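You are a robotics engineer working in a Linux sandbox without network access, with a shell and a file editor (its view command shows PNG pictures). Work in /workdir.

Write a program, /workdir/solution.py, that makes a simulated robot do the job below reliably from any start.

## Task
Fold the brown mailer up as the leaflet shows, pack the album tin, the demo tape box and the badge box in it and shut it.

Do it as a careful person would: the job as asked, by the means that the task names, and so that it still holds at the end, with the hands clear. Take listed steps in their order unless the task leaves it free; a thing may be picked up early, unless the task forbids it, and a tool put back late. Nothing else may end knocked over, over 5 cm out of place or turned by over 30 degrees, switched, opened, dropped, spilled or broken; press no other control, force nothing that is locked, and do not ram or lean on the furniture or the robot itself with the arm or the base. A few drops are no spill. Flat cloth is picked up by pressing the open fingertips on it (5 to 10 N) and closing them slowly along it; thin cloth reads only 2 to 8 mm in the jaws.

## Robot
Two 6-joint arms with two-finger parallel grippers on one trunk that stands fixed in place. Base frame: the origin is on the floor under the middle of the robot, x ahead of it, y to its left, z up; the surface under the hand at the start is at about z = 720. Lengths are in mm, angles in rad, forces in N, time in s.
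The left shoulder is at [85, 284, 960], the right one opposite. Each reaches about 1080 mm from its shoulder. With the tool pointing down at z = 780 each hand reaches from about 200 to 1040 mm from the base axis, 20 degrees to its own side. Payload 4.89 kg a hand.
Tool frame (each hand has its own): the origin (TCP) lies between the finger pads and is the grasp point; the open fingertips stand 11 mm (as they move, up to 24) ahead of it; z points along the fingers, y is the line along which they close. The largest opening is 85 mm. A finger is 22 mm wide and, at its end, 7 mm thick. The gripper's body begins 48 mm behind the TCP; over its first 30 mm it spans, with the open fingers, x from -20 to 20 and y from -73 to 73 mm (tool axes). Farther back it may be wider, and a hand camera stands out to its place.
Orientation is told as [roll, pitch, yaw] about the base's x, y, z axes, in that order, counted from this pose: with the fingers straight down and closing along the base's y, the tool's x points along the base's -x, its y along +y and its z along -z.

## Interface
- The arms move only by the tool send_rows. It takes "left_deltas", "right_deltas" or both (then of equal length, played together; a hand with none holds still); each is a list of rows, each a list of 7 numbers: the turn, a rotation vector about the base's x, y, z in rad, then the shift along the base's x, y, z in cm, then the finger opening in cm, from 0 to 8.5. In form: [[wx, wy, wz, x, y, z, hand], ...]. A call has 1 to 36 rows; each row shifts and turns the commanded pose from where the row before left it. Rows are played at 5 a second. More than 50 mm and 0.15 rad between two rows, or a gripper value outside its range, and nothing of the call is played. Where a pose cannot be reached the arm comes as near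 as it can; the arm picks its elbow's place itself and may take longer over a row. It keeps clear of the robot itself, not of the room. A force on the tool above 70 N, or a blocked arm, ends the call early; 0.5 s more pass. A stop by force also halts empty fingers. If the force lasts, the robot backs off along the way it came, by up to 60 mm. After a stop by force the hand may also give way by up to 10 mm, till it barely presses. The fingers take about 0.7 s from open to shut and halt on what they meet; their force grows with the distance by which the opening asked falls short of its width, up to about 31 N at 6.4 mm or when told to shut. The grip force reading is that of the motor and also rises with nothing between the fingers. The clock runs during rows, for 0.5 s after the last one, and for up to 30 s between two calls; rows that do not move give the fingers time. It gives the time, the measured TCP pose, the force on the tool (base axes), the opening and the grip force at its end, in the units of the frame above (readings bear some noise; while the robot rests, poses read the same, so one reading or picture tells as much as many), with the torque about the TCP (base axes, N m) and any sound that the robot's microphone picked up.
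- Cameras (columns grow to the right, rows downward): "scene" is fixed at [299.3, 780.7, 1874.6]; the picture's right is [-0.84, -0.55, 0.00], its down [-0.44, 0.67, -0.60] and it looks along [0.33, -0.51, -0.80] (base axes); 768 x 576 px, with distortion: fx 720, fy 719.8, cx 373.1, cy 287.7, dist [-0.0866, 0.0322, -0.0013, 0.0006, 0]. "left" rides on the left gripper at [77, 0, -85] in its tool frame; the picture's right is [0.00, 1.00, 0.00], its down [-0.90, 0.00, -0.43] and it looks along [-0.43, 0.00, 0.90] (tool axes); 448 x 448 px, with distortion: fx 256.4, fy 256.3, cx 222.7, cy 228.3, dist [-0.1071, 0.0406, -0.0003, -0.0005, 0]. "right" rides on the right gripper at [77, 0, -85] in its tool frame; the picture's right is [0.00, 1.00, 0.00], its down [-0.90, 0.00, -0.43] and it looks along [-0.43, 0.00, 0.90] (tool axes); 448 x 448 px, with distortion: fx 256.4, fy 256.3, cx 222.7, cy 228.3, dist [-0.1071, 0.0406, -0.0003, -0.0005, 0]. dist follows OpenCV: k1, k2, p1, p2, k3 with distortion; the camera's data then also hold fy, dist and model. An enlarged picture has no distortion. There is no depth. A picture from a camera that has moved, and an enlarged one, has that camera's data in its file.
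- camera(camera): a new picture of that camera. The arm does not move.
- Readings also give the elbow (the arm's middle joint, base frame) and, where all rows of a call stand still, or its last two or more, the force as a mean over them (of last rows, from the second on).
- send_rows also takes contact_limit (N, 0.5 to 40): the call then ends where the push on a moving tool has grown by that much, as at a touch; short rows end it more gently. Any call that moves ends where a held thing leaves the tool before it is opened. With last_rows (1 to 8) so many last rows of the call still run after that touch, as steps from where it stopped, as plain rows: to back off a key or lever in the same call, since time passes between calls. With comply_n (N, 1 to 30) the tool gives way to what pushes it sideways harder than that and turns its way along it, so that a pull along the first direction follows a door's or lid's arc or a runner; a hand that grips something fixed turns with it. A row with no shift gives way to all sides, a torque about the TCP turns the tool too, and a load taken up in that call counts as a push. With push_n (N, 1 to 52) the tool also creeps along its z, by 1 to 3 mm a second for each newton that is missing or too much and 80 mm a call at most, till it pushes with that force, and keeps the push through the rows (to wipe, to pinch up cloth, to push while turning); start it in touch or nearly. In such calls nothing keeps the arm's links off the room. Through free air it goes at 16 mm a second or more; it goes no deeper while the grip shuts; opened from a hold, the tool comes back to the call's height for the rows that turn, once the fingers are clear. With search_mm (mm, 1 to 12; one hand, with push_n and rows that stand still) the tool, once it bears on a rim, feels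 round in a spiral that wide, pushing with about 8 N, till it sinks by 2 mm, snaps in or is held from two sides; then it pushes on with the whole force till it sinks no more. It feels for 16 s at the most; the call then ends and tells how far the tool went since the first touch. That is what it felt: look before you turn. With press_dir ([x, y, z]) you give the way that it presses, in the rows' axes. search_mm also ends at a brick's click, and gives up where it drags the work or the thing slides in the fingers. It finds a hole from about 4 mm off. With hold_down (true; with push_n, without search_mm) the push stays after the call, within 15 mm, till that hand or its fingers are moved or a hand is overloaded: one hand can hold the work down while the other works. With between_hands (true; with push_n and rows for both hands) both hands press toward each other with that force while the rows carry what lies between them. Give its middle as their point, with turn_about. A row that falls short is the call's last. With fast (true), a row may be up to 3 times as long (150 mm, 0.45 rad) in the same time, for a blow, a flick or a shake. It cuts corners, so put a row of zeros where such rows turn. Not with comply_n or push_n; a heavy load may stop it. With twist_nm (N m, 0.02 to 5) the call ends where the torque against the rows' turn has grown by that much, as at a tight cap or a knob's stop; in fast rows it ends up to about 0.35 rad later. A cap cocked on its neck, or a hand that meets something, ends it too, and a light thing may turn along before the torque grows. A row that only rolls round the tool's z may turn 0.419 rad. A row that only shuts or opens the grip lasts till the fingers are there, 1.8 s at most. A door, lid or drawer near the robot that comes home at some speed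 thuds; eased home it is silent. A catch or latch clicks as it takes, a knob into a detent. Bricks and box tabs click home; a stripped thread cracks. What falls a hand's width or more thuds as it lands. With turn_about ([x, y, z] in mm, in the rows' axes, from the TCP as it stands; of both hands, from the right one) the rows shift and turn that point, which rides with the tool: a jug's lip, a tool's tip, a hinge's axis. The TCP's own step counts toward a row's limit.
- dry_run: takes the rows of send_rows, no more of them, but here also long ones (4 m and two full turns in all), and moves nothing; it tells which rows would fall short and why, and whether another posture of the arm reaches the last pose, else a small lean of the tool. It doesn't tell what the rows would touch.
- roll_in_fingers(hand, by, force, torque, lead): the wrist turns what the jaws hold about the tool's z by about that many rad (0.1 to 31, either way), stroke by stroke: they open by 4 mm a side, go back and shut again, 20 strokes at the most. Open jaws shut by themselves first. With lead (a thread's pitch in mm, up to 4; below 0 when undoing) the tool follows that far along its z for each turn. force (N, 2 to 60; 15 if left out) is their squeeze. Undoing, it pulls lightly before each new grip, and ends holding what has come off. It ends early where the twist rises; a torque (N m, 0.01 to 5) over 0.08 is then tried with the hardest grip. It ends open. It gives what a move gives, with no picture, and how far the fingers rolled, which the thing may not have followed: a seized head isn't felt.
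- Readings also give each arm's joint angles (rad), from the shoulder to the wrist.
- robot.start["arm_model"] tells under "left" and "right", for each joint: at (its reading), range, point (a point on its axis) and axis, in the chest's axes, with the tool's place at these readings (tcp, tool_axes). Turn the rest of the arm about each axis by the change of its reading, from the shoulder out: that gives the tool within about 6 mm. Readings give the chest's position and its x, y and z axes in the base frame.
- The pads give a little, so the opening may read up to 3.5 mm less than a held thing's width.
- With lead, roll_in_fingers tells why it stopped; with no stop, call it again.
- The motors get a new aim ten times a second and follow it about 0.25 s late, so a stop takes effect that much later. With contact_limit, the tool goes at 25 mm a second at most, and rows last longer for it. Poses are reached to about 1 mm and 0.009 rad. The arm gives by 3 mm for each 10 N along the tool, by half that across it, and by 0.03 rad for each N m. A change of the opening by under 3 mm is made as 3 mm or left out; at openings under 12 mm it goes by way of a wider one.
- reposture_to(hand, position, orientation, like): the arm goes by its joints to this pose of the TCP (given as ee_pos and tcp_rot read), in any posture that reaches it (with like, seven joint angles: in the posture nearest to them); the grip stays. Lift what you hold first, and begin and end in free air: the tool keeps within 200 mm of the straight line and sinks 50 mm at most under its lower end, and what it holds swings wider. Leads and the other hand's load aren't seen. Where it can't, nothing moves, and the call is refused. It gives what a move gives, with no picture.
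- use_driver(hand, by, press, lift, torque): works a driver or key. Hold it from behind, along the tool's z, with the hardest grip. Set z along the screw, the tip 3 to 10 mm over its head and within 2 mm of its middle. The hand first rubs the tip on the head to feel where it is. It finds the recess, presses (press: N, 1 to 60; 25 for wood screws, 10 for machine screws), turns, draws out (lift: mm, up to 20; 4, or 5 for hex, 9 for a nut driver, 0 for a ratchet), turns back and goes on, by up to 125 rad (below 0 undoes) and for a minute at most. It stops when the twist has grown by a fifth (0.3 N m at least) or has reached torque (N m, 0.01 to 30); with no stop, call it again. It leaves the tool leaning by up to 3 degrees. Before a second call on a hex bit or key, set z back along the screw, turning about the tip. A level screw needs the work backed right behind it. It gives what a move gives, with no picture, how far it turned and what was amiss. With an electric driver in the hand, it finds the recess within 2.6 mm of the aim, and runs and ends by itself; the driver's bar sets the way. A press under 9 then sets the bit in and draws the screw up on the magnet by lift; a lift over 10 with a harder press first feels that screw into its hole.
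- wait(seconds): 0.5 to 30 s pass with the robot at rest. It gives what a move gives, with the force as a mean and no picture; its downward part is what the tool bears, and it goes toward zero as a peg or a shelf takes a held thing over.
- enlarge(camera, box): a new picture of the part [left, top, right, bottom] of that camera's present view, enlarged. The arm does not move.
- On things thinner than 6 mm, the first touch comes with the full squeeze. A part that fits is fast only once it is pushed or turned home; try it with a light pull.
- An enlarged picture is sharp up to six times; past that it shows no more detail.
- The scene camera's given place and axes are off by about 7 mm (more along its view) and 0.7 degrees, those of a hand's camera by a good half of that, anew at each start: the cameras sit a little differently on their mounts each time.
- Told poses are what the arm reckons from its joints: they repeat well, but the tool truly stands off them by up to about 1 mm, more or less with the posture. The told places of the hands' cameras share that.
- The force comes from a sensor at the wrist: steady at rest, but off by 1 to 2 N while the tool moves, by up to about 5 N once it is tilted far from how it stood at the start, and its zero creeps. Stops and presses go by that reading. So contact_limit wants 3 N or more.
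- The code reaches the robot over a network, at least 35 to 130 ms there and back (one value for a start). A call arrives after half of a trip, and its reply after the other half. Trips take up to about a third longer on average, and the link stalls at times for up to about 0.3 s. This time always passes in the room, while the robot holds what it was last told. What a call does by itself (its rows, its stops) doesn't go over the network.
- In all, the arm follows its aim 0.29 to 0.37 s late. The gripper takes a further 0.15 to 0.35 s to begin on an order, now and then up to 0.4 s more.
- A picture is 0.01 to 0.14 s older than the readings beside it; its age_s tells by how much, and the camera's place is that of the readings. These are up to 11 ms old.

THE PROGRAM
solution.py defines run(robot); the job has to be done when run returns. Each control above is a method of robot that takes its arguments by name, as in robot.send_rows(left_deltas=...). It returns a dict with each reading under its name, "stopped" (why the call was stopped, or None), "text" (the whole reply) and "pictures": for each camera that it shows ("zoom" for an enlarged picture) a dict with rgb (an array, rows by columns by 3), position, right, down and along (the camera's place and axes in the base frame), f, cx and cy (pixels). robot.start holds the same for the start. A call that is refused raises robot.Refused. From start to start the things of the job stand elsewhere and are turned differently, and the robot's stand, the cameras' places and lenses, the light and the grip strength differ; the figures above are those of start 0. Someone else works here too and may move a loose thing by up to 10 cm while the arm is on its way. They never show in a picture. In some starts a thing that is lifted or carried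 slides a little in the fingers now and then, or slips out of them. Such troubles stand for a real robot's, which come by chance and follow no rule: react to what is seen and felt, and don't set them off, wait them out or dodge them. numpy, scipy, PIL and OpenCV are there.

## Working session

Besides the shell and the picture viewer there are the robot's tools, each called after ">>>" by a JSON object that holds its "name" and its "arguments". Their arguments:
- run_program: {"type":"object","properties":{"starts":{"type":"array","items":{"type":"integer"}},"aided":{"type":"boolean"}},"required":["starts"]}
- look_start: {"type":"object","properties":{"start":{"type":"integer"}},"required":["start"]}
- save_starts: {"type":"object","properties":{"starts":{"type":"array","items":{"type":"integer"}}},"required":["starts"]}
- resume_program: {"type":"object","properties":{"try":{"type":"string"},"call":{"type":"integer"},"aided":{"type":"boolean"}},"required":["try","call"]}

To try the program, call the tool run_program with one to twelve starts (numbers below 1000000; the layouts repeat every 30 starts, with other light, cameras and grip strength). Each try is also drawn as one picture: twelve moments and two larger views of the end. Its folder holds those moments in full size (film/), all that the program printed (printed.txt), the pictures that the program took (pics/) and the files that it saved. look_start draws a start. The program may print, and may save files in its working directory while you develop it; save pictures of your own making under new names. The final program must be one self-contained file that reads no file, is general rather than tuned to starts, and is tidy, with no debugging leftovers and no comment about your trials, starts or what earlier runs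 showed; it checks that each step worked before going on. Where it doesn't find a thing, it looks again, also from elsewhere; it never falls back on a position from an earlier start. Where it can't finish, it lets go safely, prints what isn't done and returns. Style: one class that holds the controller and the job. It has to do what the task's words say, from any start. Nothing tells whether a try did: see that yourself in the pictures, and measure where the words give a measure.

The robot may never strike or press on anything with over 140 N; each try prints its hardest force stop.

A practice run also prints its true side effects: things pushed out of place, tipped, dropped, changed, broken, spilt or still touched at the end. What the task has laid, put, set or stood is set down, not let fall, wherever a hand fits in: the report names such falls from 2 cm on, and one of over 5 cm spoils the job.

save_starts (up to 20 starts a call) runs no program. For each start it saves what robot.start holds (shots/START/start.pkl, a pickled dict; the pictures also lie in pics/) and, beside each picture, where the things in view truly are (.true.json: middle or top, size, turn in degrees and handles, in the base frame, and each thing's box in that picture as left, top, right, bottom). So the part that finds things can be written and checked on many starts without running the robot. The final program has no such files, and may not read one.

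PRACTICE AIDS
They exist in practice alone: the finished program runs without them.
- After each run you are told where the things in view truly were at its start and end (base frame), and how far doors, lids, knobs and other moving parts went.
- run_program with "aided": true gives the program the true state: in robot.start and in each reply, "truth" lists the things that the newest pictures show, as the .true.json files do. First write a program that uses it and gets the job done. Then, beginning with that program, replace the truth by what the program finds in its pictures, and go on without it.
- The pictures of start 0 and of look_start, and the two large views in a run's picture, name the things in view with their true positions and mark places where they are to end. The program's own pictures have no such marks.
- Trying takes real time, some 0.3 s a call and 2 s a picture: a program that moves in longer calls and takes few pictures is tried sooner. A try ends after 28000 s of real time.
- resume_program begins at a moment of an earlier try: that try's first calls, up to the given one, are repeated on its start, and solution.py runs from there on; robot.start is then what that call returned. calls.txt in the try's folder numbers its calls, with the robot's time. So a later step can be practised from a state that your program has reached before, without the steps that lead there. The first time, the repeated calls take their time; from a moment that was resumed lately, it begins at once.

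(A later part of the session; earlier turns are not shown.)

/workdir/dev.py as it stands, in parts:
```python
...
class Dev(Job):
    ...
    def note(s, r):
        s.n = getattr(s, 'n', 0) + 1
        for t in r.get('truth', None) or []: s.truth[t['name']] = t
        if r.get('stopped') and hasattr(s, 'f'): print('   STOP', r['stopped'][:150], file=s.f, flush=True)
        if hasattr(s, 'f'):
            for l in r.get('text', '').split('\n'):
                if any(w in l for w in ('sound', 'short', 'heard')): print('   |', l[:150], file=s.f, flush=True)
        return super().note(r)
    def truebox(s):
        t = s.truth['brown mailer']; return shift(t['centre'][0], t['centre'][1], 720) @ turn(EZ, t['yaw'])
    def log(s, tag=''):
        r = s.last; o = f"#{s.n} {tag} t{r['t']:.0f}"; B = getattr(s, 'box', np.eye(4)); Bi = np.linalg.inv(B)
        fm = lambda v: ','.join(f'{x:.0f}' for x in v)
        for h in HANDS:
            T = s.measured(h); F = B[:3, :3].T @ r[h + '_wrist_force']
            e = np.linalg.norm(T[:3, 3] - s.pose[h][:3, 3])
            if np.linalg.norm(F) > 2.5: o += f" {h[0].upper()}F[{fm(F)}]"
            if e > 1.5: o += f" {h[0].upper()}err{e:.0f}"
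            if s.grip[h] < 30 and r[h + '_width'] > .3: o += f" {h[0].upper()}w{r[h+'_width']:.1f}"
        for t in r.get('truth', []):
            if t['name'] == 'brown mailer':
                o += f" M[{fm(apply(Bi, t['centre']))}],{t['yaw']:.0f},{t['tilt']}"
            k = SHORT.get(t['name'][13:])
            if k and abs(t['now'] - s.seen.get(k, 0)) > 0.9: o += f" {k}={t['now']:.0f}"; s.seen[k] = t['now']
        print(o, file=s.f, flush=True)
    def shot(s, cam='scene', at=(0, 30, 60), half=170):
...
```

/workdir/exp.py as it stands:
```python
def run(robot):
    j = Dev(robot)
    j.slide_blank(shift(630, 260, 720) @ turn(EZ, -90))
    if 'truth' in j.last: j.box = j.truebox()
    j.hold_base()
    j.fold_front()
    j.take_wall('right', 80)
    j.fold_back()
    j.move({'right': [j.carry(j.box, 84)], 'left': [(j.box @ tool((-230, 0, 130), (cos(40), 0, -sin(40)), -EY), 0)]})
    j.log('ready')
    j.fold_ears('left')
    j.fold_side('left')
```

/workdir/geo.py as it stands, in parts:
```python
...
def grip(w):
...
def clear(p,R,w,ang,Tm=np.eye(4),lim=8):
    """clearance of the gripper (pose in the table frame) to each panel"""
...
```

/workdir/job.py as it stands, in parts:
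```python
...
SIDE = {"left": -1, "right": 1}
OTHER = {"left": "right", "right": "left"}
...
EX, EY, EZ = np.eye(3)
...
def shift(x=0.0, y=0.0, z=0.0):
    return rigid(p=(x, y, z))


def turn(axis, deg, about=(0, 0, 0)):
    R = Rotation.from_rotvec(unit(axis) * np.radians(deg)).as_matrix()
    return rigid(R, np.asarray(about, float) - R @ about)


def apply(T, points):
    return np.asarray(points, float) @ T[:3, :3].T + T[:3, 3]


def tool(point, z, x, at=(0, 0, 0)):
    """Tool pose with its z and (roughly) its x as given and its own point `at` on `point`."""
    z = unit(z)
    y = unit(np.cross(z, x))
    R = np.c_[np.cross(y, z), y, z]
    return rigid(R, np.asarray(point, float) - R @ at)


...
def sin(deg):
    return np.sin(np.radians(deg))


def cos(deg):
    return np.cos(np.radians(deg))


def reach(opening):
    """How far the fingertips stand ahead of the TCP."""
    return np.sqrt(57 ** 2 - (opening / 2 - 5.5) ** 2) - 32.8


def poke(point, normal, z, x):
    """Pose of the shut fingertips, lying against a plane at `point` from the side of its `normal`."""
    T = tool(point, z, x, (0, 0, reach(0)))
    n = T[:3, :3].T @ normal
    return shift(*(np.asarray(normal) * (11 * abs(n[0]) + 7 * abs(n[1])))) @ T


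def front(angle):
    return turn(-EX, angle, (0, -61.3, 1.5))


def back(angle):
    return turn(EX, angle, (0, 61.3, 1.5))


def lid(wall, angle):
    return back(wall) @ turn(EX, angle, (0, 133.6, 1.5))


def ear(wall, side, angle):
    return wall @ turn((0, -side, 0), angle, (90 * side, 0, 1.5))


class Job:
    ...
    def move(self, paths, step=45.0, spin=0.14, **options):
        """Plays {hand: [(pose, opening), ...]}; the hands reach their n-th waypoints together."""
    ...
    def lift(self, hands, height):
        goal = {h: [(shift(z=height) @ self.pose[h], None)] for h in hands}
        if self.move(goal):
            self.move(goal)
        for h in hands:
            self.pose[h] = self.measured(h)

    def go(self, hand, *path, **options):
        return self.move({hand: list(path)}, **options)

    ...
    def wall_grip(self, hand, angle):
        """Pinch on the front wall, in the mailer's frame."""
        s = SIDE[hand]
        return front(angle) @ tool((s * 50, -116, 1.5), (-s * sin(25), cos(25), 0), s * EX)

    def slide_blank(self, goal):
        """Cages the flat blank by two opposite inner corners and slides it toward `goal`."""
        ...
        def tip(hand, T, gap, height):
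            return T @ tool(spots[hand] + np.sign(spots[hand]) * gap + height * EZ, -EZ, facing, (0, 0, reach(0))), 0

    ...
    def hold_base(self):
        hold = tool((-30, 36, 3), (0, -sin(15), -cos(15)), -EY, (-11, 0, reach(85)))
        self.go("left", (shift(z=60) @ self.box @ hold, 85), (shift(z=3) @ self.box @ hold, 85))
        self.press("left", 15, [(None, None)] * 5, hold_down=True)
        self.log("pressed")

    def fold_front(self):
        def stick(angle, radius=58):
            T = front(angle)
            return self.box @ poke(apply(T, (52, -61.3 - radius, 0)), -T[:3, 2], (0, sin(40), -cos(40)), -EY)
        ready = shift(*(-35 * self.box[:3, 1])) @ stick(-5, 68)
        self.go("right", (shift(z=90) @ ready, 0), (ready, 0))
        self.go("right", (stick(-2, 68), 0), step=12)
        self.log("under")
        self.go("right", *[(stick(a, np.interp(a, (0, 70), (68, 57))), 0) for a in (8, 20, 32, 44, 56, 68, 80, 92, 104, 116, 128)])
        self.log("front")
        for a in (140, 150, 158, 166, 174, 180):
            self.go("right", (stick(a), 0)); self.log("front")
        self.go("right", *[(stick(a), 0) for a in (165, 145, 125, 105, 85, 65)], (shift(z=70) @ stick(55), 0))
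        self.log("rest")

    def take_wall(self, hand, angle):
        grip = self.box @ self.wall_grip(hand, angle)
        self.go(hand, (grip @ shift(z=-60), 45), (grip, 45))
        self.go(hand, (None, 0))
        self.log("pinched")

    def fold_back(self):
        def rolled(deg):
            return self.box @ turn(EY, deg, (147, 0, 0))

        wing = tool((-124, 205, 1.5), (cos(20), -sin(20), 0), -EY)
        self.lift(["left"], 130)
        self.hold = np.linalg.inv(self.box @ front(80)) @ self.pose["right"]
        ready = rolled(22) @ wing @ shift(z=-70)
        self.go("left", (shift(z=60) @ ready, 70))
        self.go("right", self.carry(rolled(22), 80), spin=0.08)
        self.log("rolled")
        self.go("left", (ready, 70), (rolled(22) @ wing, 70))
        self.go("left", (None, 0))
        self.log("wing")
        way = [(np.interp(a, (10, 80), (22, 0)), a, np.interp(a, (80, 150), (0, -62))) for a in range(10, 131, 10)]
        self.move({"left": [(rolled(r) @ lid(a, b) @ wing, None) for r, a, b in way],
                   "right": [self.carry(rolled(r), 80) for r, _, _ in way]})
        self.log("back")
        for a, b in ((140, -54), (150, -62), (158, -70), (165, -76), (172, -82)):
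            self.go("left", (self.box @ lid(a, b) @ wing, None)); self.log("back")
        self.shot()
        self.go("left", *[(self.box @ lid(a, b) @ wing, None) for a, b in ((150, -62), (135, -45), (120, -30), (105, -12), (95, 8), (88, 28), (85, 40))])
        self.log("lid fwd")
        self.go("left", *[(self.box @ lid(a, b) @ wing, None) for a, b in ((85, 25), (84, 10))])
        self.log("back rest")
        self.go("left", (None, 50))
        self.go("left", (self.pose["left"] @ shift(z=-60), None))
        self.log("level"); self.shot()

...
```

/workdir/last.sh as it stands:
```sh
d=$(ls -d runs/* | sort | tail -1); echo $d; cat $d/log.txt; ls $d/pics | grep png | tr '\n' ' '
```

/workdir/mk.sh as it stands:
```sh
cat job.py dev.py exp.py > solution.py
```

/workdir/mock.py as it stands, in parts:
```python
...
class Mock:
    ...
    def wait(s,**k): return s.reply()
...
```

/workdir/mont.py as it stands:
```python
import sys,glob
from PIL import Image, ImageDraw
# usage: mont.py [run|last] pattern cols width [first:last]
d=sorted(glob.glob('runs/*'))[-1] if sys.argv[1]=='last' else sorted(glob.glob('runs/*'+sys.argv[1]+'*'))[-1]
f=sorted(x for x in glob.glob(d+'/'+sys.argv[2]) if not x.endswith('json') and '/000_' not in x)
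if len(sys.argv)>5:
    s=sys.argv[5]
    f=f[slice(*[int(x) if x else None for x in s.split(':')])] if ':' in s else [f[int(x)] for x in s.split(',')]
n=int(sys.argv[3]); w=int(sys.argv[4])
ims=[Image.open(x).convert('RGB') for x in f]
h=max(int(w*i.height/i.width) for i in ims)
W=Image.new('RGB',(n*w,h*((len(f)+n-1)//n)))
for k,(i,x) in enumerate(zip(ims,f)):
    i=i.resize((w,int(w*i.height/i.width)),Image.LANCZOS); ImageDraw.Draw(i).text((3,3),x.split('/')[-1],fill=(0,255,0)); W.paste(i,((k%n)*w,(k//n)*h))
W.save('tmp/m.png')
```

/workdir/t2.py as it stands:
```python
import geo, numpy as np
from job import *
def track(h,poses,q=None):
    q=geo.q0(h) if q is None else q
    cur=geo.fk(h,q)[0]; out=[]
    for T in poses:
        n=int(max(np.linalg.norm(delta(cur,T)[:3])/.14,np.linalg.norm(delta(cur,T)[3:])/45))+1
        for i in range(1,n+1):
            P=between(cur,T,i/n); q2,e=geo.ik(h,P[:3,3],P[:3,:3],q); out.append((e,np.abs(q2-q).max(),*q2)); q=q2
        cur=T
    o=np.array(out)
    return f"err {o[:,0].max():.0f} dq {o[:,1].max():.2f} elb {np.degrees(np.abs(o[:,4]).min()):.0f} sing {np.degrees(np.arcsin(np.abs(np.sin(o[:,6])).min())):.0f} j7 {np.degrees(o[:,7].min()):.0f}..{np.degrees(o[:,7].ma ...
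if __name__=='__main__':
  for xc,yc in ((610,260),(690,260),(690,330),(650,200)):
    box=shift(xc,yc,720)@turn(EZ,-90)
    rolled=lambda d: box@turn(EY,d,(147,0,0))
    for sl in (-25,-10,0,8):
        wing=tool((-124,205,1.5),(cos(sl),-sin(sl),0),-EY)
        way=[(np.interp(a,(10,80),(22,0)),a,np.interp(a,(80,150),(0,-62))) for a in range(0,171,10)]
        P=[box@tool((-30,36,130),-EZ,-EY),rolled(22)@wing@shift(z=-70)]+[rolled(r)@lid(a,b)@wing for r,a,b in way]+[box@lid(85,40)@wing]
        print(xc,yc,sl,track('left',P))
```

```bash
cd /workdir && python3 - <<'E'
s=open('job.py').read()
s=s.replace("wing = tool((-124, 205, 1.5), (cos(20), -sin(20), 0), -EY)","wing = tool((-124, 205, 1.5), (cos(8), sin(8), 0), EY)")
s=s.replace('''self.go("left", (shift(z=60) @ ready, 70))''','''self.go("left", (self.box @ tool((-170, 120, 200), (1, 0, -1), (1, 0, 1)), 70), (shift(z=30) @ ready, 70))''')
s=s.replace("for a in (140, 150, 158, 166, 174, 180):","for a in (140, 150, 158, 166, 174):")
open('job.py','w').write(s)
E
sh mk.sh; python3 mock.py 0 2>&1 | grep =
```

```text
caged        t4 Lz=0 Rz=0
slid         t9 Lz=0 Rz=0
off          t10 Lz=0 Rz=0
pressed      t13 Lz=6
front        t20 grip=17
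front        t21 grip=17
front        t22 grip=20
front        t23 Rz=8
rest         t26 grip=17
back         t45 Lsing=20
back         t46 Larmz=25
back         t47 Larmz=15
back         t48 Larmz=7
back         t49 Larmz=-2
lid fwd      t51 Larmz=24
```

>>> {"name": "run_program", "arguments": {"starts": [0], "aided": true}}

```text
start 0: the program ran to its end; ended at 104 s after 56 calls; force stops 0; side effects: band box front is still touched; picture: runs/017_start0/film.png
truly, at the start (base frame, mm): brown mailer middle [718.0, 236.0, 721.0], turned -103.0 degrees; album tin middle [639.0, -85.0, 728.0], turned 43.0 degrees; brown mailer inside top [721.0, 235.0, 723.0], turned -103.0 degrees; demo tape box middle [808.0, -11.0, 728.0], turned -162.0 degrees; badge box middle [939.0, -36.0, 728.0], turned -79.0 degrees; brown mailer left front ear middle [651.0, 373.0, 721.0], turned to -0.0 degrees (shut 90.0, open 0.0); red-dot key middle [678.0, -305.0, 730.0], turned -87.0 degrees; brown mailer front wall middle [623.0, 259.0, 721.0], turned to 0.0 degrees (shut 90.0, open 0.0); brown mailer right inner wall middle [669.0, 33.0, 721.0], turned to 0.0 degrees (shut 90.0, open 0.0); black-dot key middle [673.0, -370.0, 730.0], turned -92.0 degrees; brown mailer right wall top middle [678.0, 71.0, 721.0], turned to 0.0 degrees (shut 90.0, open 0.0); brown mailer left outer wall middle [748.0, 362.0, 721.0], turned to 0.0 degrees (shut 90.0, open 0.0); purple-dot key middle [848.0, -305.0, 730.0], turned -88.0 degrees; brown mailer right front ear middle [596.0, 144.0, 721.0], turned to -0.0 degrees (shut 90.0, open 0.0); brown mailer left wall top middle [757.0, 401.0, 721.0], turned to 0.0 degrees (shut 90.0, open 0.0); brown mailer left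 inner wall middle [766.0, 439.0, 721.0], turned to 0.0 degrees (shut 90.0, open 0.0)
truly, at the end (base frame, mm): brown mailer middle [639.0, 262.0, 722.0], turned -86.0 degrees; album tin middle [639.0, -85.0, 728.0], turned 43.0 degrees; brown mailer inside top [643.0, 263.0, 724.0], turned -86.0 degrees; demo tape box middle [808.0, -11.0, 728.0], turned -162.0 degrees; badge box middle [939.0, -36.0, 728.0], turned -79.0 degrees; brown mailer front wall middle [572.0, 258.0, 759.0], turned to 82.0 degrees (shut 90.0, open 0.0); brown mailer left inner wall middle [631.0, 381.0, 810.0], turned to 57.0 degrees (shut 90.0, open 0.0); brown mailer right front ear middle [566.0, 144.0, 756.0], turned to -30.1 degrees (shut 90.0, open 0.0); brown mailer left wall top middle [630.0, 404.0, 780.0], turned to 26.8 degrees (shut 90.0, open 0.0); brown mailer left front ear middle [594.0, 352.0, 761.0], turned to 85.5 degrees (shut 90.0, open 0.0); brown mailer left back ear middle [680.0, 359.0, 764.0], turned to 82.1 degrees (shut 90.0, open 0.0); brown mailer left lid wing middle [737.0, 379.0, 847.0], turned to 0.6 degrees (shut 90.0, open 0.0); brown mailer left outer wall middle [631.0, 380.0, 750.0], turned to 49.1 degrees (shut 90.0, open 0.0); brown mailer right outer wall middle [647.0, 133.0, 723.0], turned to 0.0 degrees (shut 90.0, open 0.0); brown mailer lid middle [744.0, 270.0, 847.0], turned to 0.7 degrees (shut 90.0, open 0.0); brown mailer right wall top middle [650.0, 93.0, 723.0], turned to 1.1 degrees (shut 90.0, open 0.0)
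truly, parts that move: brown mailer left front ear turns from 90 (shut) to 0 (open) degrees: -0 at the start, -68.6 to 166.1 on the way, 85.5 at the end; brown mailer front wall turns from 90 (shut) to 0 (open) degrees: 0 at the start, -0.2 to 159.3 on the way, 82 at the end; brown mailer right inner wall turns from 90 (shut) to 0 (open) degrees: 0 at the start, -0.1 to 4.6 on the way, 1.7 at the end; brown mailer right wall top turns from 90 (shut) to 0 (open) degrees: 0 at the start, -0.1 to 5.1 on the way, 1.1 at the end; brown mailer left outer wall turns from 90 (shut) to 0 (open) degrees: 0 at the start, 0 to 91.9 on the way, 49.1 at the end; brown mailer right front ear turns from 90 (shut) to 0 (open) degrees: -0 at the start, -68.6 to -0 on the way, -30.1 at the end; brown mailer left wall top turns from 90 (shut) to 0 (open) degrees: 0 at the start, 0 to 43.6 on the way, 26.8 at the end; brown mailer left inner wall turns from 90 (shut) to 0 (open) degrees: 0 at the start, 0 to 97.3 on the way, 57 at the end
```

```bash
cd /workdir && sh last.sh; python3 mont.py last 'pics/*zoom.png' 4 380
```

```text
runs/017_start0
#2 caged t4 M[-0,0,1],-103,0
#3 slid t9 RF[2,2,2] Rerr2 M[1,10,2],-87,0
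#4 off t11 M[2,8,2],-87,0
#6 pressed t14 LF[0,-6,15] M[-0,0,1],-87,0
#8 under t18 LF[1,-1,13] Lerr2 RF[1,-4,-1] M[1,2,2],-86,0 F=7
#9 front t21 LF[1,1,14] Lerr2 RF[0,-3,-1] M[1,3,1],-86,0 F=125
#10 front t22 LF[0,-0,16] Lerr2 RF[-1,-5,0] Rerr2 M[1,3,1],-86,0 F=136 rfe=-2 lfe=-2
#11 front t23 LF[1,1,15] Lerr2 RF[1,-9,5] Rerr5 M[1,3,1],-86,0 F=141 rfe=-11 lfe=-11
#12 front t24 LF[1,1,14] Lerr2 RF[1,-9,11] Rerr8 M[1,4,1],-86,0 F=145 rfe=-20 lfe=-20
#13 front t24 LF[1,1,14] Lerr2 RF[3,-11,17] Rerr11 M[1,4,1],-86,0 F=149 rfe=-32 lfe=-32
#14 front t25 LF[2,1,16] Lerr2 RF[2,-9,18] Rerr10 M[1,4,1],-86,0 rfe=-69 F=159 lfe=-69
#15 rest t28 LF[0,-0,16] Lerr2 M[1,4,1],-86,0 F=85 rfe=-34 lfe=-34
#17 pinched t33 LF[1,-2,14] RF[-4,5,-1] Rerr2 Rw3.1 M[0,3,2],-87,0 F=79 rfe=-30
   STOP stopped in row 3 (left hand): the held thing left the tool; the commanded pose is now the measured one
#21 rolled t43 Rerr2 Rw2.7 M[13,0,56],-87,22 rfe=-28 Ro=10 Rt=5 Ri=4 rbe=1
#23 wing t46 Lw2.7 RF[0,-2,-1] Rerr2 Rw2.7 M[13,0,56],-87,22
#24 back t51 LF[-2,0,8] Lerr2 Lw3.1 RF[2,-3,0] Rerr3 Rw3.1 M[2,-1,2],-86,0 Ro=1 lid=-40 B=127 rbe=-0
#25 back t52 LF[-0,0,10] Lerr3 Lw3.1 Rerr3 Rw3.1 M[2,-1,2],-86,0 lw=-1 F=80 lbe=-2 lid=-50 B=137 Ro=-1
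#26 back t52 LF[-2,4,26] Lerr7 Lw3.7 RF[1,-3,1] Rerr3 Rw3.1 M[2,-1,2],-86,0 lbe=-8 lid=-52 B=142
#27 back t53 LF[-1,4,28] Lerr7 Lw4.1 RF[1,-3,1] Rerr3 Rw3.1 M[2,-1,2],-86,1 lbe=-17 lid=-54 B=146
#28 back t54 LF[-1,4,28] Lerr7 Lw4.4 RF[2,-3,1] Rerr3 Rw3.1 M[2,-1,2],-86,0 lw=0 lbe=-26 B=149
#29 back t55 LF[-2,4,30] Lerr8 Lw4.8 RF[1,-2,0] Rerr3 Rw3.1 M[2,-1,2],-86,0 lbe=-33 lid=-56 B=151
#31 lid fwd t58 LF[1,-3,-1] Lw3.1 RF[-2,2,-1] Rw2.7 M[2,1,7],-87,5 F=84 lbe=-15 Ro=0 lid=30 B=89
#32 back rest t60 Lw2.7 Rw2.7 M[2,-0,9],-87,6 F=86 lid=9 B=78 Rt=1 rbe=-15
#34 level t62 Rerr2 Rw2.7 M[2,1,2],-87,0 F=80 B=79
#36 ready t66 Rerr2 Rw2.7 M[3,1,2],-87,0 F=84 B=77
#37 ear t70 Rerr2 Rw2.7 M[3,-0,1],-87,0 lfe=166 B=76
#38 ear rest t72 Rerr2 Rw2.7 M[3,1,2],-87,0 lfe=86
#39 ear t76 LF[-2,-1,-1] Rerr2 Rw3.1 M[4,2,2],-88,0 lbe=159 B=73 lid=2
#40 ear rest t78 Rerr2 Rw2.7 M[3,1,1],-87,0 lbe=82 B=72
#42 under t81 RF[-2,-1,3] Rerr3 Rw2.7 M[8,1,23],-87,10 F=85 rfe=-30 Ro=6 Rt=2 rbe=-13
#43 outer up t83 LF[-2,0,-1] Rerr2 Rw3.1 M[4,1,2],-87,0 Lt=2 Lo=79 F=84 lfe=88 lbe=85 Ro=0 Rt=1
#45 opened t86 LF[-3,0,-0] RF[3,-0,-0] Rerr2 Rw3.1 M[4,1,2],-87,0 Lt=14 Li=9 Lo=92 lfe=106 lbe=95
#46 over t89 LF[0,1,3] Lerr2 Rw3.1 M[4,1,2],-87,0 Lt=44 Li=65 Lo=90 lfe=90 B=71 lid=1
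#48 deep t92 LF[3,-1,6] Lerr3 RF[-4,1,-1] Rw3.1 M[1,-0,2],-86,0 Lo=89 Li=93 Lt=31 lbe=89
   STOP stopped in row 4 (left hand): the held thing left the tool; the commanded pose is now the measured one
#50 near t94 LF[4,-2,4] Lw50.0 RF[-3,0,-1] Rerr4 Rw3.1 M[-2,0,2],-86,1 Li=95 Lt=30
   STOP stopped in row 1 (left hand): the held thing left the tool; the commanded pose is now the measured one
#51 shut t95 LF[8,-2,6] Lw50.0 RF[-4,1,-0] Rerr7 Rw3.1 M[-5,0,3],-86,1 Li=97 F=82
#53 open t102 Rerr6 Rw3.1 M[-5,0,2],-86,1 Lt=29
   STOP stopped in row 2 (left hand): the held thing left the tool; the commanded pose is now the measured one
#55 off t104 Rerr6 Rw2.7 M[-4,1,2],-86,1 Li=57 Lt=27 lfe=86 lbe=82 Lo=49
000_left.png 000_right.png 000_scene.png 037_zoom.png 043_zoom.png 056_zoom.png 060_zoom.png 062_zoom.png 066_zoom.png 071_zoom.png 
```

```bash
cd /workdir && sed -n 38,48p runs/017_start0/calls.txt; python3 - <<'E'
s=open('dev.py').read()
s=s.replace("if s.grip[h] < 30 and r[h + '_width'] > .3:","if abs(r[h + '_width'] - s.grip[h]) > (2 if s.grip[h] else 3.5) or (s.grip[h] < 30 and .3 < r[h + '_width'] < 2.2):")
open('dev.py','w').write(s)
E
cat > exp.py <<'E'
def run(robot):
    j = Dev(robot); self = j
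    j.grip['right'] = 0; j.grip['left'] = 0
    s = -1; hand = 'left'
    def jaws(out, height, slope, opening):
        T = tool((s * out, 0, height), (-s * cos(slope), 0, -sin(slope)), -EY)
        lower = np.sign(T[:3, 1] @ (s, 0, -1))
        return self.box @ T @ shift(0, -lower * opening / 2, -reach(opening)), opening
    j.log('start')
    j.go(hand, *[jaws(104, 55, 35, w) for w in (10, 20, 30, 40, 50, 60, 66)]); j.log('opened'); j.note(robot.wait(seconds=1)); j.log('waited')
    j.shot('right'); j.shot('left')
    for a in ((102, 55, 50, 66), (100, 55, 70, 62), (98, 55, 90, 58), (97, 45, 90, 54), (96, 35, 90, 46)):
        j.go(hand, jaws(*a)); j.log(str(a)); j.shot('left')
    j.shot('right')
E
sh mk.sh
```

```text
38 71.9 s send_rows
39 76.4 s send_rows
40 78.3 s send_rows
41 79.8 s send_rows
42 81.1 s send_rows
43 83.4 s send_rows
44 83.5 s enlarge
45 85.6 s send_rows
46 88.8 s send_rows
47 88.9 s enlarge
48 91.5 s send_rows
```

>>> {"name": "resume_program", "arguments": {"try": "017_start0", "call": 43, "aided": true}}

```text
start 0: the program ran to its end; ended at 96 s after 15 calls; force stops 0; side effects: band box front is still touched; band box left side is still touched; band box left inner is still touched; picture: runs/018_start0/film.png
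truly, at the start (base frame, mm): brown mailer middle [718.0, 236.0, 721.0], turned -103.0 degrees; album tin middle [639.0, -85.0, 728.0], turned 43.0 degrees; brown mailer inside top [721.0, 235.0, 723.0], turned -103.0 degrees; demo tape box middle [808.0, -11.0, 728.0], turned -162.0 degrees; badge box middle [939.0, -36.0, 728.0], turned -79.0 degrees; brown mailer left front ear middle [651.0, 373.0, 721.0], turned to -0.0 degrees (shut 90.0, open 0.0); red-dot key middle [678.0, -305.0, 730.0], turned -87.0 degrees; brown mailer front wall middle [623.0, 259.0, 721.0], turned to 0.0 degrees (shut 90.0, open 0.0); brown mailer right inner wall middle [669.0, 33.0, 721.0], turned to 0.0 degrees (shut 90.0, open 0.0); black-dot key middle [673.0, -370.0, 730.0], turned -92.0 degrees; brown mailer right wall top middle [678.0, 71.0, 721.0], turned to 0.0 degrees (shut 90.0, open 0.0); brown mailer left outer wall middle [748.0, 362.0, 721.0], turned to 0.0 degrees (shut 90.0, open 0.0); purple-dot key middle [848.0, -305.0, 730.0], turned -88.0 degrees; brown mailer right front ear middle [596.0, 144.0, 721.0], turned to -0.0 degrees (shut 90.0, open 0.0); brown mailer left wall top middle [757.0, 401.0, 721.0], turned to 0.0 degrees (shut 90.0, open 0.0); brown mailer left inner wall middle [766.0, 439.0, 721.0], turned to 0.0 degrees (shut 90.0, open 0.0)
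truly, at the end (base frame, mm): brown mailer middle [638.0, 255.0, 721.0], turned -87.0 degrees; album tin middle [639.0, -85.0, 728.0], turned 43.0 degrees; brown mailer inside top [642.0, 255.0, 723.0], turned -87.0 degrees; demo tape box middle [808.0, -11.0, 728.0], turned -162.0 degrees; badge box middle [939.0, -36.0, 728.0], turned -79.0 degrees; brown mailer left inner wall middle [635.0, 311.0, 784.0], turned to 77.4 degrees (shut 90.0, open 0.0); brown mailer left wall top middle [634.0, 345.0, 797.0], turned to 39.1 degrees (shut 90.0, open 0.0); brown mailer left outer wall middle [634.0, 348.0, 758.0], turned to 90.1 degrees (shut 90.0, open 0.0); brown mailer left front ear middle [596.0, 343.0, 760.0], turned to 89.7 degrees (shut 90.0, open 0.0); brown mailer left back ear middle [680.0, 345.0, 764.0], turned to 93.6 degrees (shut 90.0, open 0.0); brown mailer front wall middle [573.0, 251.0, 757.0], turned to 83.4 degrees (shut 90.0, open 0.0); brown mailer right front ear middle [565.0, 137.0, 755.0], turned to -30.1 degrees (shut 90.0, open 0.0); brown mailer back wall middle [712.0, 259.0, 756.0], turned to 71.2 degrees (shut 90.0, open 0.0); brown mailer right outer wall middle [645.0, 125.0, 722.0], turned to 0.5 degrees (shut 90.0, open 0.0); brown mailer left lid wing middle [735.0, 369.0, 848.0], turned to 0.6 degrees (shut 90.0, open 0.0); brown mailer lid middle [741.0, 260.0, 848.0], turned to 1.3 degrees (shut 90.0, open 0.0)
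truly, parts that move: brown mailer left front ear turns from 90 (shut) to 0 (open) degrees: -0 at the start, -68.6 to 166.1 on the way, 89.7 at the end; brown mailer front wall turns from 90 (shut) to 0 (open) degrees: 0 at the start, -0.2 to 159.3 on the way, 83.4 at the end; brown mailer right inner wall turns from 90 (shut) to 0 (open) degrees: 0 at the start, -0.1 to 4.6 on the way, 1.7 at the end; brown mailer right wall top turns from 90 (shut) to 0 (open) degrees: 0 at the start, -0.1 to 5.1 on the way, 1.1 at the end; brown mailer left outer wall turns from 90 (shut) to 0 (open) degrees: 0 at the start, 0 to 92.2 on the way, 90.1 at the end; brown mailer right front ear turns from 90 (shut) to 0 (open) degrees: -0 at the start, -68.6 to -0 on the way, -30.1 at the end; brown mailer left wall top turns from 90 (shut) to 0 (open) degrees: 0 at the start, 0 to 59.5 on the way, 39.1 at the end; brown mailer left inner wall turns from 90 (shut) to 0 (open) degrees: 0 at the start, 0 to 77.4 on the way, 77.4 at the end
```

```bash
cd /workdir && sh last.sh; python3 mont.py last 'pics/*t.png' 4 380
```

```text
runs/018_start0
#0 start t83 LF[-2,0,-1] M[-0,0,2],-87,0 Lt=2 Lo=79 F=84 lfe=88 lbe=85 rfe=-30 Rt=1 B=71
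#1 opened t86 LF[-4,-0,-0] Lw68.7 RF[3,0,0] M[-0,0,2],-87,0 Lt=13 Li=8 Lo=92 lfe=108 lbe=96 lid=1
#2 waited t87 LF[-4,-1,-1] Lw68.7 RF[3,0,1] M[-0,0,2],-87,0
#5 (102, 55, 50, 66) t89 LF[-3,1,2] Lw69.7 RF[2,-1,0] M[-0,-1,2],-87,0 Lt=30 Li=12 lfe=110 lbe=98
#7 (100, 55, 70, 62) t90 LF[-2,-1,3] Lerr2 Lw65.6 RF[3,-1,-1] M[-0,-1,1],-87,0 Lt=60 lfe=105 lbe=103
#9 (98, 55, 90, 58) t92 LF[-0,-1,3] Lw62.9 RF[2,-1,-1] M[-1,-1,2],-87,0 Li=37 Lt=54 Lo=91 lfe=97 lbe=100
#11 (97, 45, 90, 54) t94 LF[-2,-2,6] Lerr2 Lw58.5 M[-1,-1,1],-87,0 Li=62 Lt=45 Lo=90 lfe=90 lbe=95
#13 (96, 35, 90, 46) t95 LF[-3,1,8] Lerr4 Lw54.4 M[-1,-1,1],-87,0 Li=77 Lt=39 lbe=94
059_right.png 060_left.png 063_left.png 065_left.png 067_left.png 070_left.png 072_left.png 073_right.png 
```

View /workdir/tmp/m.png

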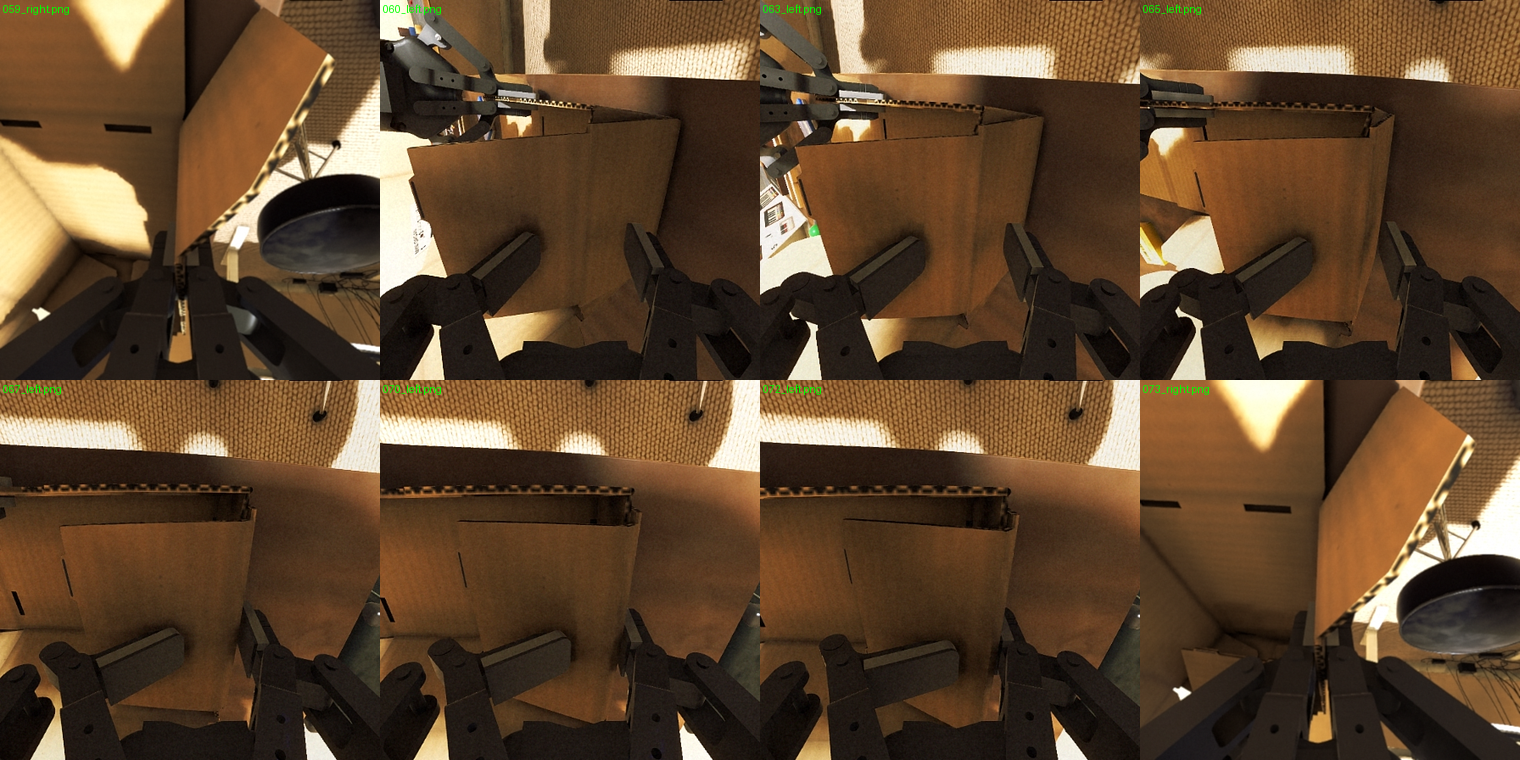

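```bash
cd /workdir
python3 mont.py 017 'pics/*zoom.png' 2 700 0:2
```

```text
(no output)
```

View /workdir/tmp/m.png

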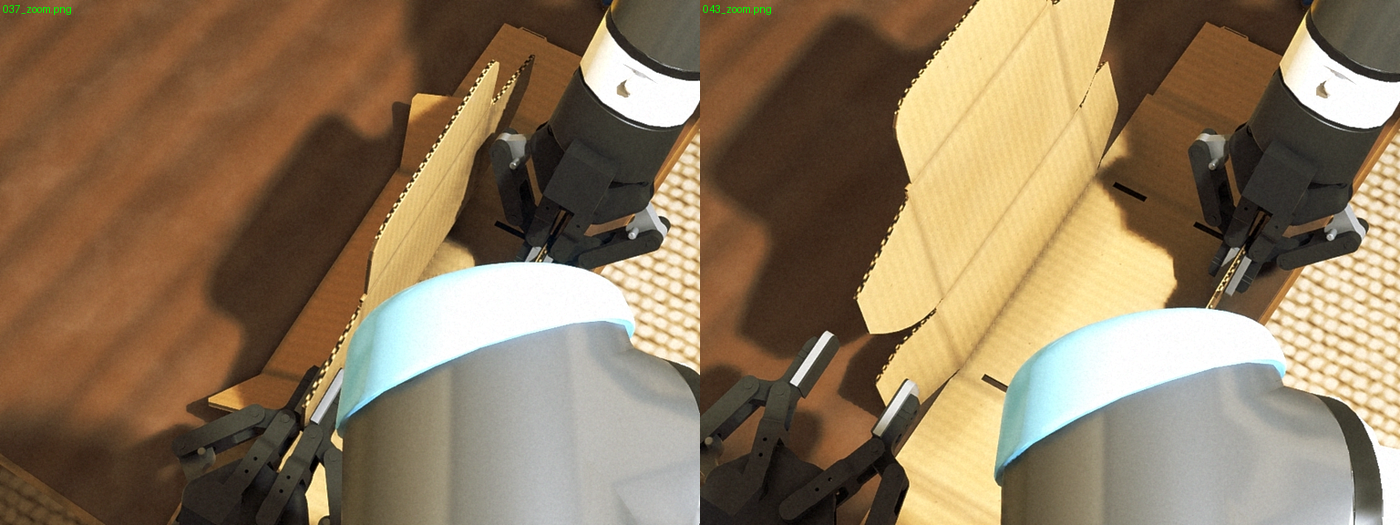

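```bash
cd /workdir && cat > t3.py <<'E'
from t2 import *
for tilt,lean,spin in ((25,20,0),(35,20,0),(25,15,45),(30,10,90),(30,10,60),(40,15,30),(25,5,90),(20,10,70)):
    z=(-sin(tilt),-sin(lean),-cos(tilt)*cos(lean)); x=(cos(spin),sin(spin),0)
    def st(a):
        T=back(a); return poke(apply(T,(45,61.3+50,0)),-T[:3,2],z,x)
    cl=[]
    for a,ab,e in ((135,100,0),(150,104,-30),(163,108,-70)):
        T=st(a); c=geo.clear(T[:3,3],T[:3,:3],0,{'B':a,'lid':ab-a,'F':85,'rbe':e,'rfe':-34},lim=15); c.pop('B',0); cl.append(c)
    print(tilt,lean,spin,cl)
    for xc,yc in ((690,260),(690,320)):
        box=shift(xc,yc,720)@turn(EZ,-90)
        print('     ',track('right',[box@Job.wall_grip(None,'right',80),box@shift(130,0,50)@st(135),box@st(135),box@st(170)]))
E
python3 t3.py
```

```text
25 20 0 [{'lid': (6.5, 'cpl+'), 'rw': (4.4, 'cpl+')}, {'lid': (12.0, 'back+'), 'rw': (11.8, 'cpl+')}, {'base': (12.8, 'pad-'), 'lid': (13.6, 'back+')}]
      err 0 dq 0.24 elb 17 sing 58 j7 -70..8
      err 270 dq 0.28 elb 2 sing 58 j7 -66..8
35 20 0 [{'lid': (9.6, 'cpl+'), 'rw': (3.9, 'cpl+')}, {'lid': (12.2, 'back+'), 'rw': (10.8, 'cpl+')}, {'base': (13.0, 'pad-'), 'lid': (13.5, 'pad+'), 'rbe': (4.4, 'palm')}]
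      err 0 dq 0.24 elb 32 sing 49 j7 -71..8
      err 41 dq 0.36 elb 2 sing 49 j7 -66..8
25 15 45 [{'lid': (4.6, 'cpl+'), 'rw': (0.5, 'cpl+')}, {'lid': (8.6, 'pad+'), 'rw': (6.7, 'cpl+')}, {'base': (13.4, 'pad+'), 'lid': (10.3, 'pad+'), 'rbe': (1.3, 'cpl+'), 'rw': (14.3, 'cpl+')}]
      err 0 dq 0.20 elb 30 sing 61 j7 -120..8
      err 98 dq 0.30 elb 2 sing 60 j7 -115..8
30 10 90 [{'lid': (4.8, 'blk'), 'rw': (1.9, 'blk')}, {'lid': (11.3, 'pad-'), 'rw': (8.2, 'blk')}, {'base': (14.4, 'pad+'), 'lid': (10.9, 'pad+'), 'rbe': (-8.4, 'cpl+'), 'rw': (14.3, 'blk')}]
      err 0 dq 0.18 elb 43 sing 58 j7 -165..8
      err 0 dq 0.18 elb 26 sing 58 j7 -160..8
30 10 60 [{'lid': (3.9, 'blk'), 'rw': (3.3, 'cpl+')}, {'lid': (8.1, 'knu+'), 'rw': (7.5, 'cpl+')}, {'base': (12.6, 'pad+'), 'lid': (8.8, 'pad+'), 'rbe': (-8.4, 'cpl+'), 'rw': (11.3, 'knu+')}]
      err 0 dq 0.19 elb 43 sing 58 j7 -137..8
      err 0 dq 0.18 elb 26 sing 58 j7 -132..8
40 15 30 [{'lid': (3.1, 'cpl+'), 'rbe': (11.7, 'knu+'), 'rw': (-4.3, 'cpl+')}, {'lid': (9.0, 'cpl+'), 'rbe': (13.1, 'cpl+'), 'rw': (0.5, 'cpl+')}, {'base': (14.3, 'pad+'), 'lid': (13.5, 'cpl+'), 'rbe': (-7.2, 'palm'), 'rw': (6.8, 'cpl+')}]
      err 0 dq 0.24 elb 45 sing 47 j7 -110..8
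      err 0 dq 0.23 elb 30 sing 47 j7 -105..8
25 5 90 [{'lid': (-4.4, 'blk'), 'tk': (12.3, 'blk'), 'rw': (-4.5, 'blk')}, {'lid': (2.2, 'blk'), 'rw': (0.5, 'blk')}, {'lid': (9.0, 'blk'), 'rbe': (-8.3, 'cpl+'), 'rw': (7.1, 'blk')}]
      err 0 dq 0.17 elb 45 sing 64 j7 -160..8
      err 0 dq 0.17 elb 28 sing 65 j7 -156..8
20 10 70 [{'lid': (3.2, 'blk'), 'tk': (15.0, 'blk'), 'rw': (6.3, 'blk')}, {'lid': (9.3, 'pad+'), 'rw': (11.8, 'blk')}, {'base': (12.5, 'pad+'), 'lid': (8.6, 'pad+'), 'rbe': (-3.8, 'cpl+'), 'rw': (14.5, 'knu+')}]
      err 0 dq 0.17 elb 32 sing 66 j7 -142..8
      err 82 dq 0.34 elb 2 sing 66 j7 -138..8
```

```bash
cd /workdir && python3 - <<'E'
s=open('job.py').read()
a=s.index('    def take_wall')
s=s[:a]+'''    def take_wall(self, hand, angle, opening=40):
        grip = self.box @ self.wall_grip(hand, angle)
        self.go(hand, (grip @ shift(z=-55), opening), (grip, opening))
        self.go(hand, (None, 0))
        self.hold = self.wall_grip(hand, 0)
        self.log("pinched")

    def leave_wall(self, hand, opening=30):
        self.go(hand, (None, opening))
        self.go(hand, (self.pose[hand] @ shift(z=-55), None))

    def carry(self, box, angle):
        """The holder's waypoint that puts the mailer at `box` with its front wall at `angle`."""
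        return box @ front(angle) @ self.hold, None

    def fold_back(self):
        def rolled(deg):
            return self.box @ turn(EY, deg, (147, 0, 0))

        def wing(wall, lean, roll=0):
            return rolled(roll) @ lid(wall, lean - wall) @ tool((-124, 208, 1.5), EX, EY), None

        def stick(angle, off=(0, 0, 0)):
            T = back(angle)
            point = apply(T, (25, 111, 0))
            return self.box @ shift(*off) @ poke(point, -T[:3, 2], (-0.5, -0.22, -0.84), (0.7, 0.7, 0)), 0

        self.lift(["left"], 130)
        ready = wing(0, 0, 22)[0] @ shift(z=-60)
        self.go("left", (self.box @ tool((-170, 120, 200), (1, 0, -1), (1, 0, 1)), 70), (shift(z=30) @ ready, 70))
        self.go("right", self.carry(rolled(22), 84), spin=0.08)
        self.log("rolled")
        self.go("left", (ready, 70), wing(0, 0, 22))
        self.go("left", (None, 0))
        self.log("wing")
        way = [(a, np.interp(a, (0, 80, 130), (0, 80, 92)), np.interp(a, (10, 80), (22, 0))) for a in range(10, 131, 10)]
        self.move({"left": [wing(*w) for w in way], "right": [self.carry(rolled(w[2]), 84) for w in way]})
        self.log("back")
        self.leave_wall("right")
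        round_wing = [(self.box @ shift(x=150) @ self.wall_grip("right", 84) @ shift(z=-55), 0), stick(130, (200, 40, 60)), stick(130, (0, 25, 25))]
        self.go("right", *round_wing)
        self.go("left", wing(135, 100))
        self.log("behind")
        for a, b in ((141, 144), (147, 154), (152, 162), (157, 169), (162, 175)):
            self.move({"left": [wing(a, 100 + (a - 135) * 0.3)], "right": [stick(b)]}); self.log("back")
        self.shot()
        self.move({"left": [wing(150, 104), wing(140, 98), wing(130, 92)], "right": [stick(150), stick(135), round_wing[2]]})
        self.go("right", *round_wing[1::-1])
        self.take_wall("right", 84, 30)
        self.go("left", *[wing(a, b) for a, b in ((115, 96), (100, 104), (88, 116), (82, 122))])
        self.log("lid fwd")
        self.go("left", wing(85, 105), wing(85, 90))
        self.log("back rest")
        self.go("left", (None, 50))
        self.go("left", (self.pose["left"] @ shift(z=-60), None))
        self.log("level"); self.shot()

    def fold_ears(self, hand):
        s = SIDE[hand]
        for wall, row in ((back(84), 1), (front(85), -1)):
            def stick(angle, off=(0, 0, 0)):
                T = ear(wall, s, angle)
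                radius, height = np.interp(angle, (0, 60), (48, 42)), np.interp(angle, (-60, 70), (25, 17))
                skew = np.interp(angle, (-60, 90), (-20, 20))
                z = (-s * cos(40) * cos(skew), row * cos(40) * sin(skew), -sin(40))
                point = apply(T, (s * (90 + radius), row * (61.3 + height), 0))
                return self.box @ shift(*off) @ poke(point, -T[:3, 2], z, -EY), 0
            self.go(hand, stick(-60, (s * 70, row * 25, 25)), stick(-60, (0, row * 12, 0)),
                    *[stick(a) for a in (-50, -25, 0, 20, 40, 60, 80, 100, 120, 135, 150, 160, 170, 170)])
            self.log("ear")
            self.go(hand, *[stick(a) for a in (145, 120, 95, 70)], stick(70, (s * 70, 0, 25)))
            self.log("ear rest")

    def fold_side(self, hand):
        s, holder = SIDE[hand], OTHER[hand]

        def jaws(out, height, slope, opening, finger=1):
            """The edge of the outer fingertip (or, with -1, the inner one) at that place, the tool sloping inward."""
            T = tool((s * out, 0, height), (-s * cos(slope), 0, -sin(slope)), -EY)
            lower = np.sign(T[:3, 1] @ (s, 0, -1))
            return self.box @ T @ shift(0, -finger * lower * opening / 2, -reach(opening)), opening

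        self.move({holder: [self.carry(self.box @ turn(EY, -s * 16, (-s * 93, 0, 0)), 85)], hand: [jaws(275, 70, 33, 0)]})
        self.go(hand, jaws(275, 34, 33, 0), jaws(220, 34, 33, 0))
        self.log("under")
        self.move({holder: [self.carry(self.box, 85)], hand: [jaws(205, 55, 33, 0), jaws(180, 80, 30, 0), jaws(160, 95, 28, 0)]}, step=20)
        self.go(hand, *[jaws(160, 95, 28, w, -1) for w in (15, 30, 45, 56, 56)])
        self.log("opened")
        self.go(hand, jaws(135, 46, 28, 56), step=15); self.log("in")
        self.go(hand, jaws(102, 48, 30, 56), step=15)
        self.log("outer up"); self.shot(hand)
        self.go(hand, jaws(100, 48, 50, 56), jaws(99, 49, 70, 56)); self.log("70")
        self.go(hand, jaws(98, 48, 88, 56))
        self.log("over"); self.shot(hand)
        self.go(hand, jaws(97, 40, 90, 50), jaws(96, 32, 90, 42), jaws(96, 25, 90, 34), step=4)
        self.log("deep"); self.shot(hand)
        self.go(hand, jaws(96, 22, 90, 26), jaws(96, 20, 90, 18), step=3)
        self.log("near"); self.shot(hand)
        self.go(hand, (jaws(95, 20, 90, 9.3)[0], 0))
        self.log("shut"); self.shot(hand)
        self.go(hand, (None, 30))
        self.log("open")
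        self.lift([hand], 90)
        self.log("off"); self.shot(hand)
'''
s=s.replace('''        self.log("front")
        for a in (140, 150, 158, 166, 174):
            self.go("right", (stick(a), 0)); self.log("front")''','''        self.go("right", *[(stick(a), 0) for a in (140, 150, 158, 166, 174, 174)]); self.log("front")''')
open('job.py','w').write(s)
E
cat > exp.py <<'E'
def run(robot):
    j = Dev(robot)
    j.slide_blank(shift(630, 260, 720) @ turn(EZ, -90))
    if 'truth' in j.last: j.box = j.truebox()
    j.hold_base()
    j.fold_front()
    if 'truth' in j.last: j.box = j.truebox()
    j.take_wall('right', 84)
    j.fold_back()
    j.move({'right': [j.carry(j.box, 85)], 'left': [(j.box @ tool((-230, 60, 130), (cos(40), 0, -sin(40)), -EY), 0)]})
    j.log('ready')
    j.fold_ears('left')
    j.fold_side('left')
E
sh mk.sh; python3 mock.py 0 2>&1 | grep =
```

```text
  stopped = self.note(self.robot.send_rows(**args, **options))["stopped"]
caged        t4 Lz=0 Rz=0
slid         t9 Lz=0 Rz=0
off          t10 Lz=0 Rz=0
pressed      t13 Lz=6
front        t21 grip=17 Rz=8
rest         t23 grip=17
back         t53 Rz=7
```

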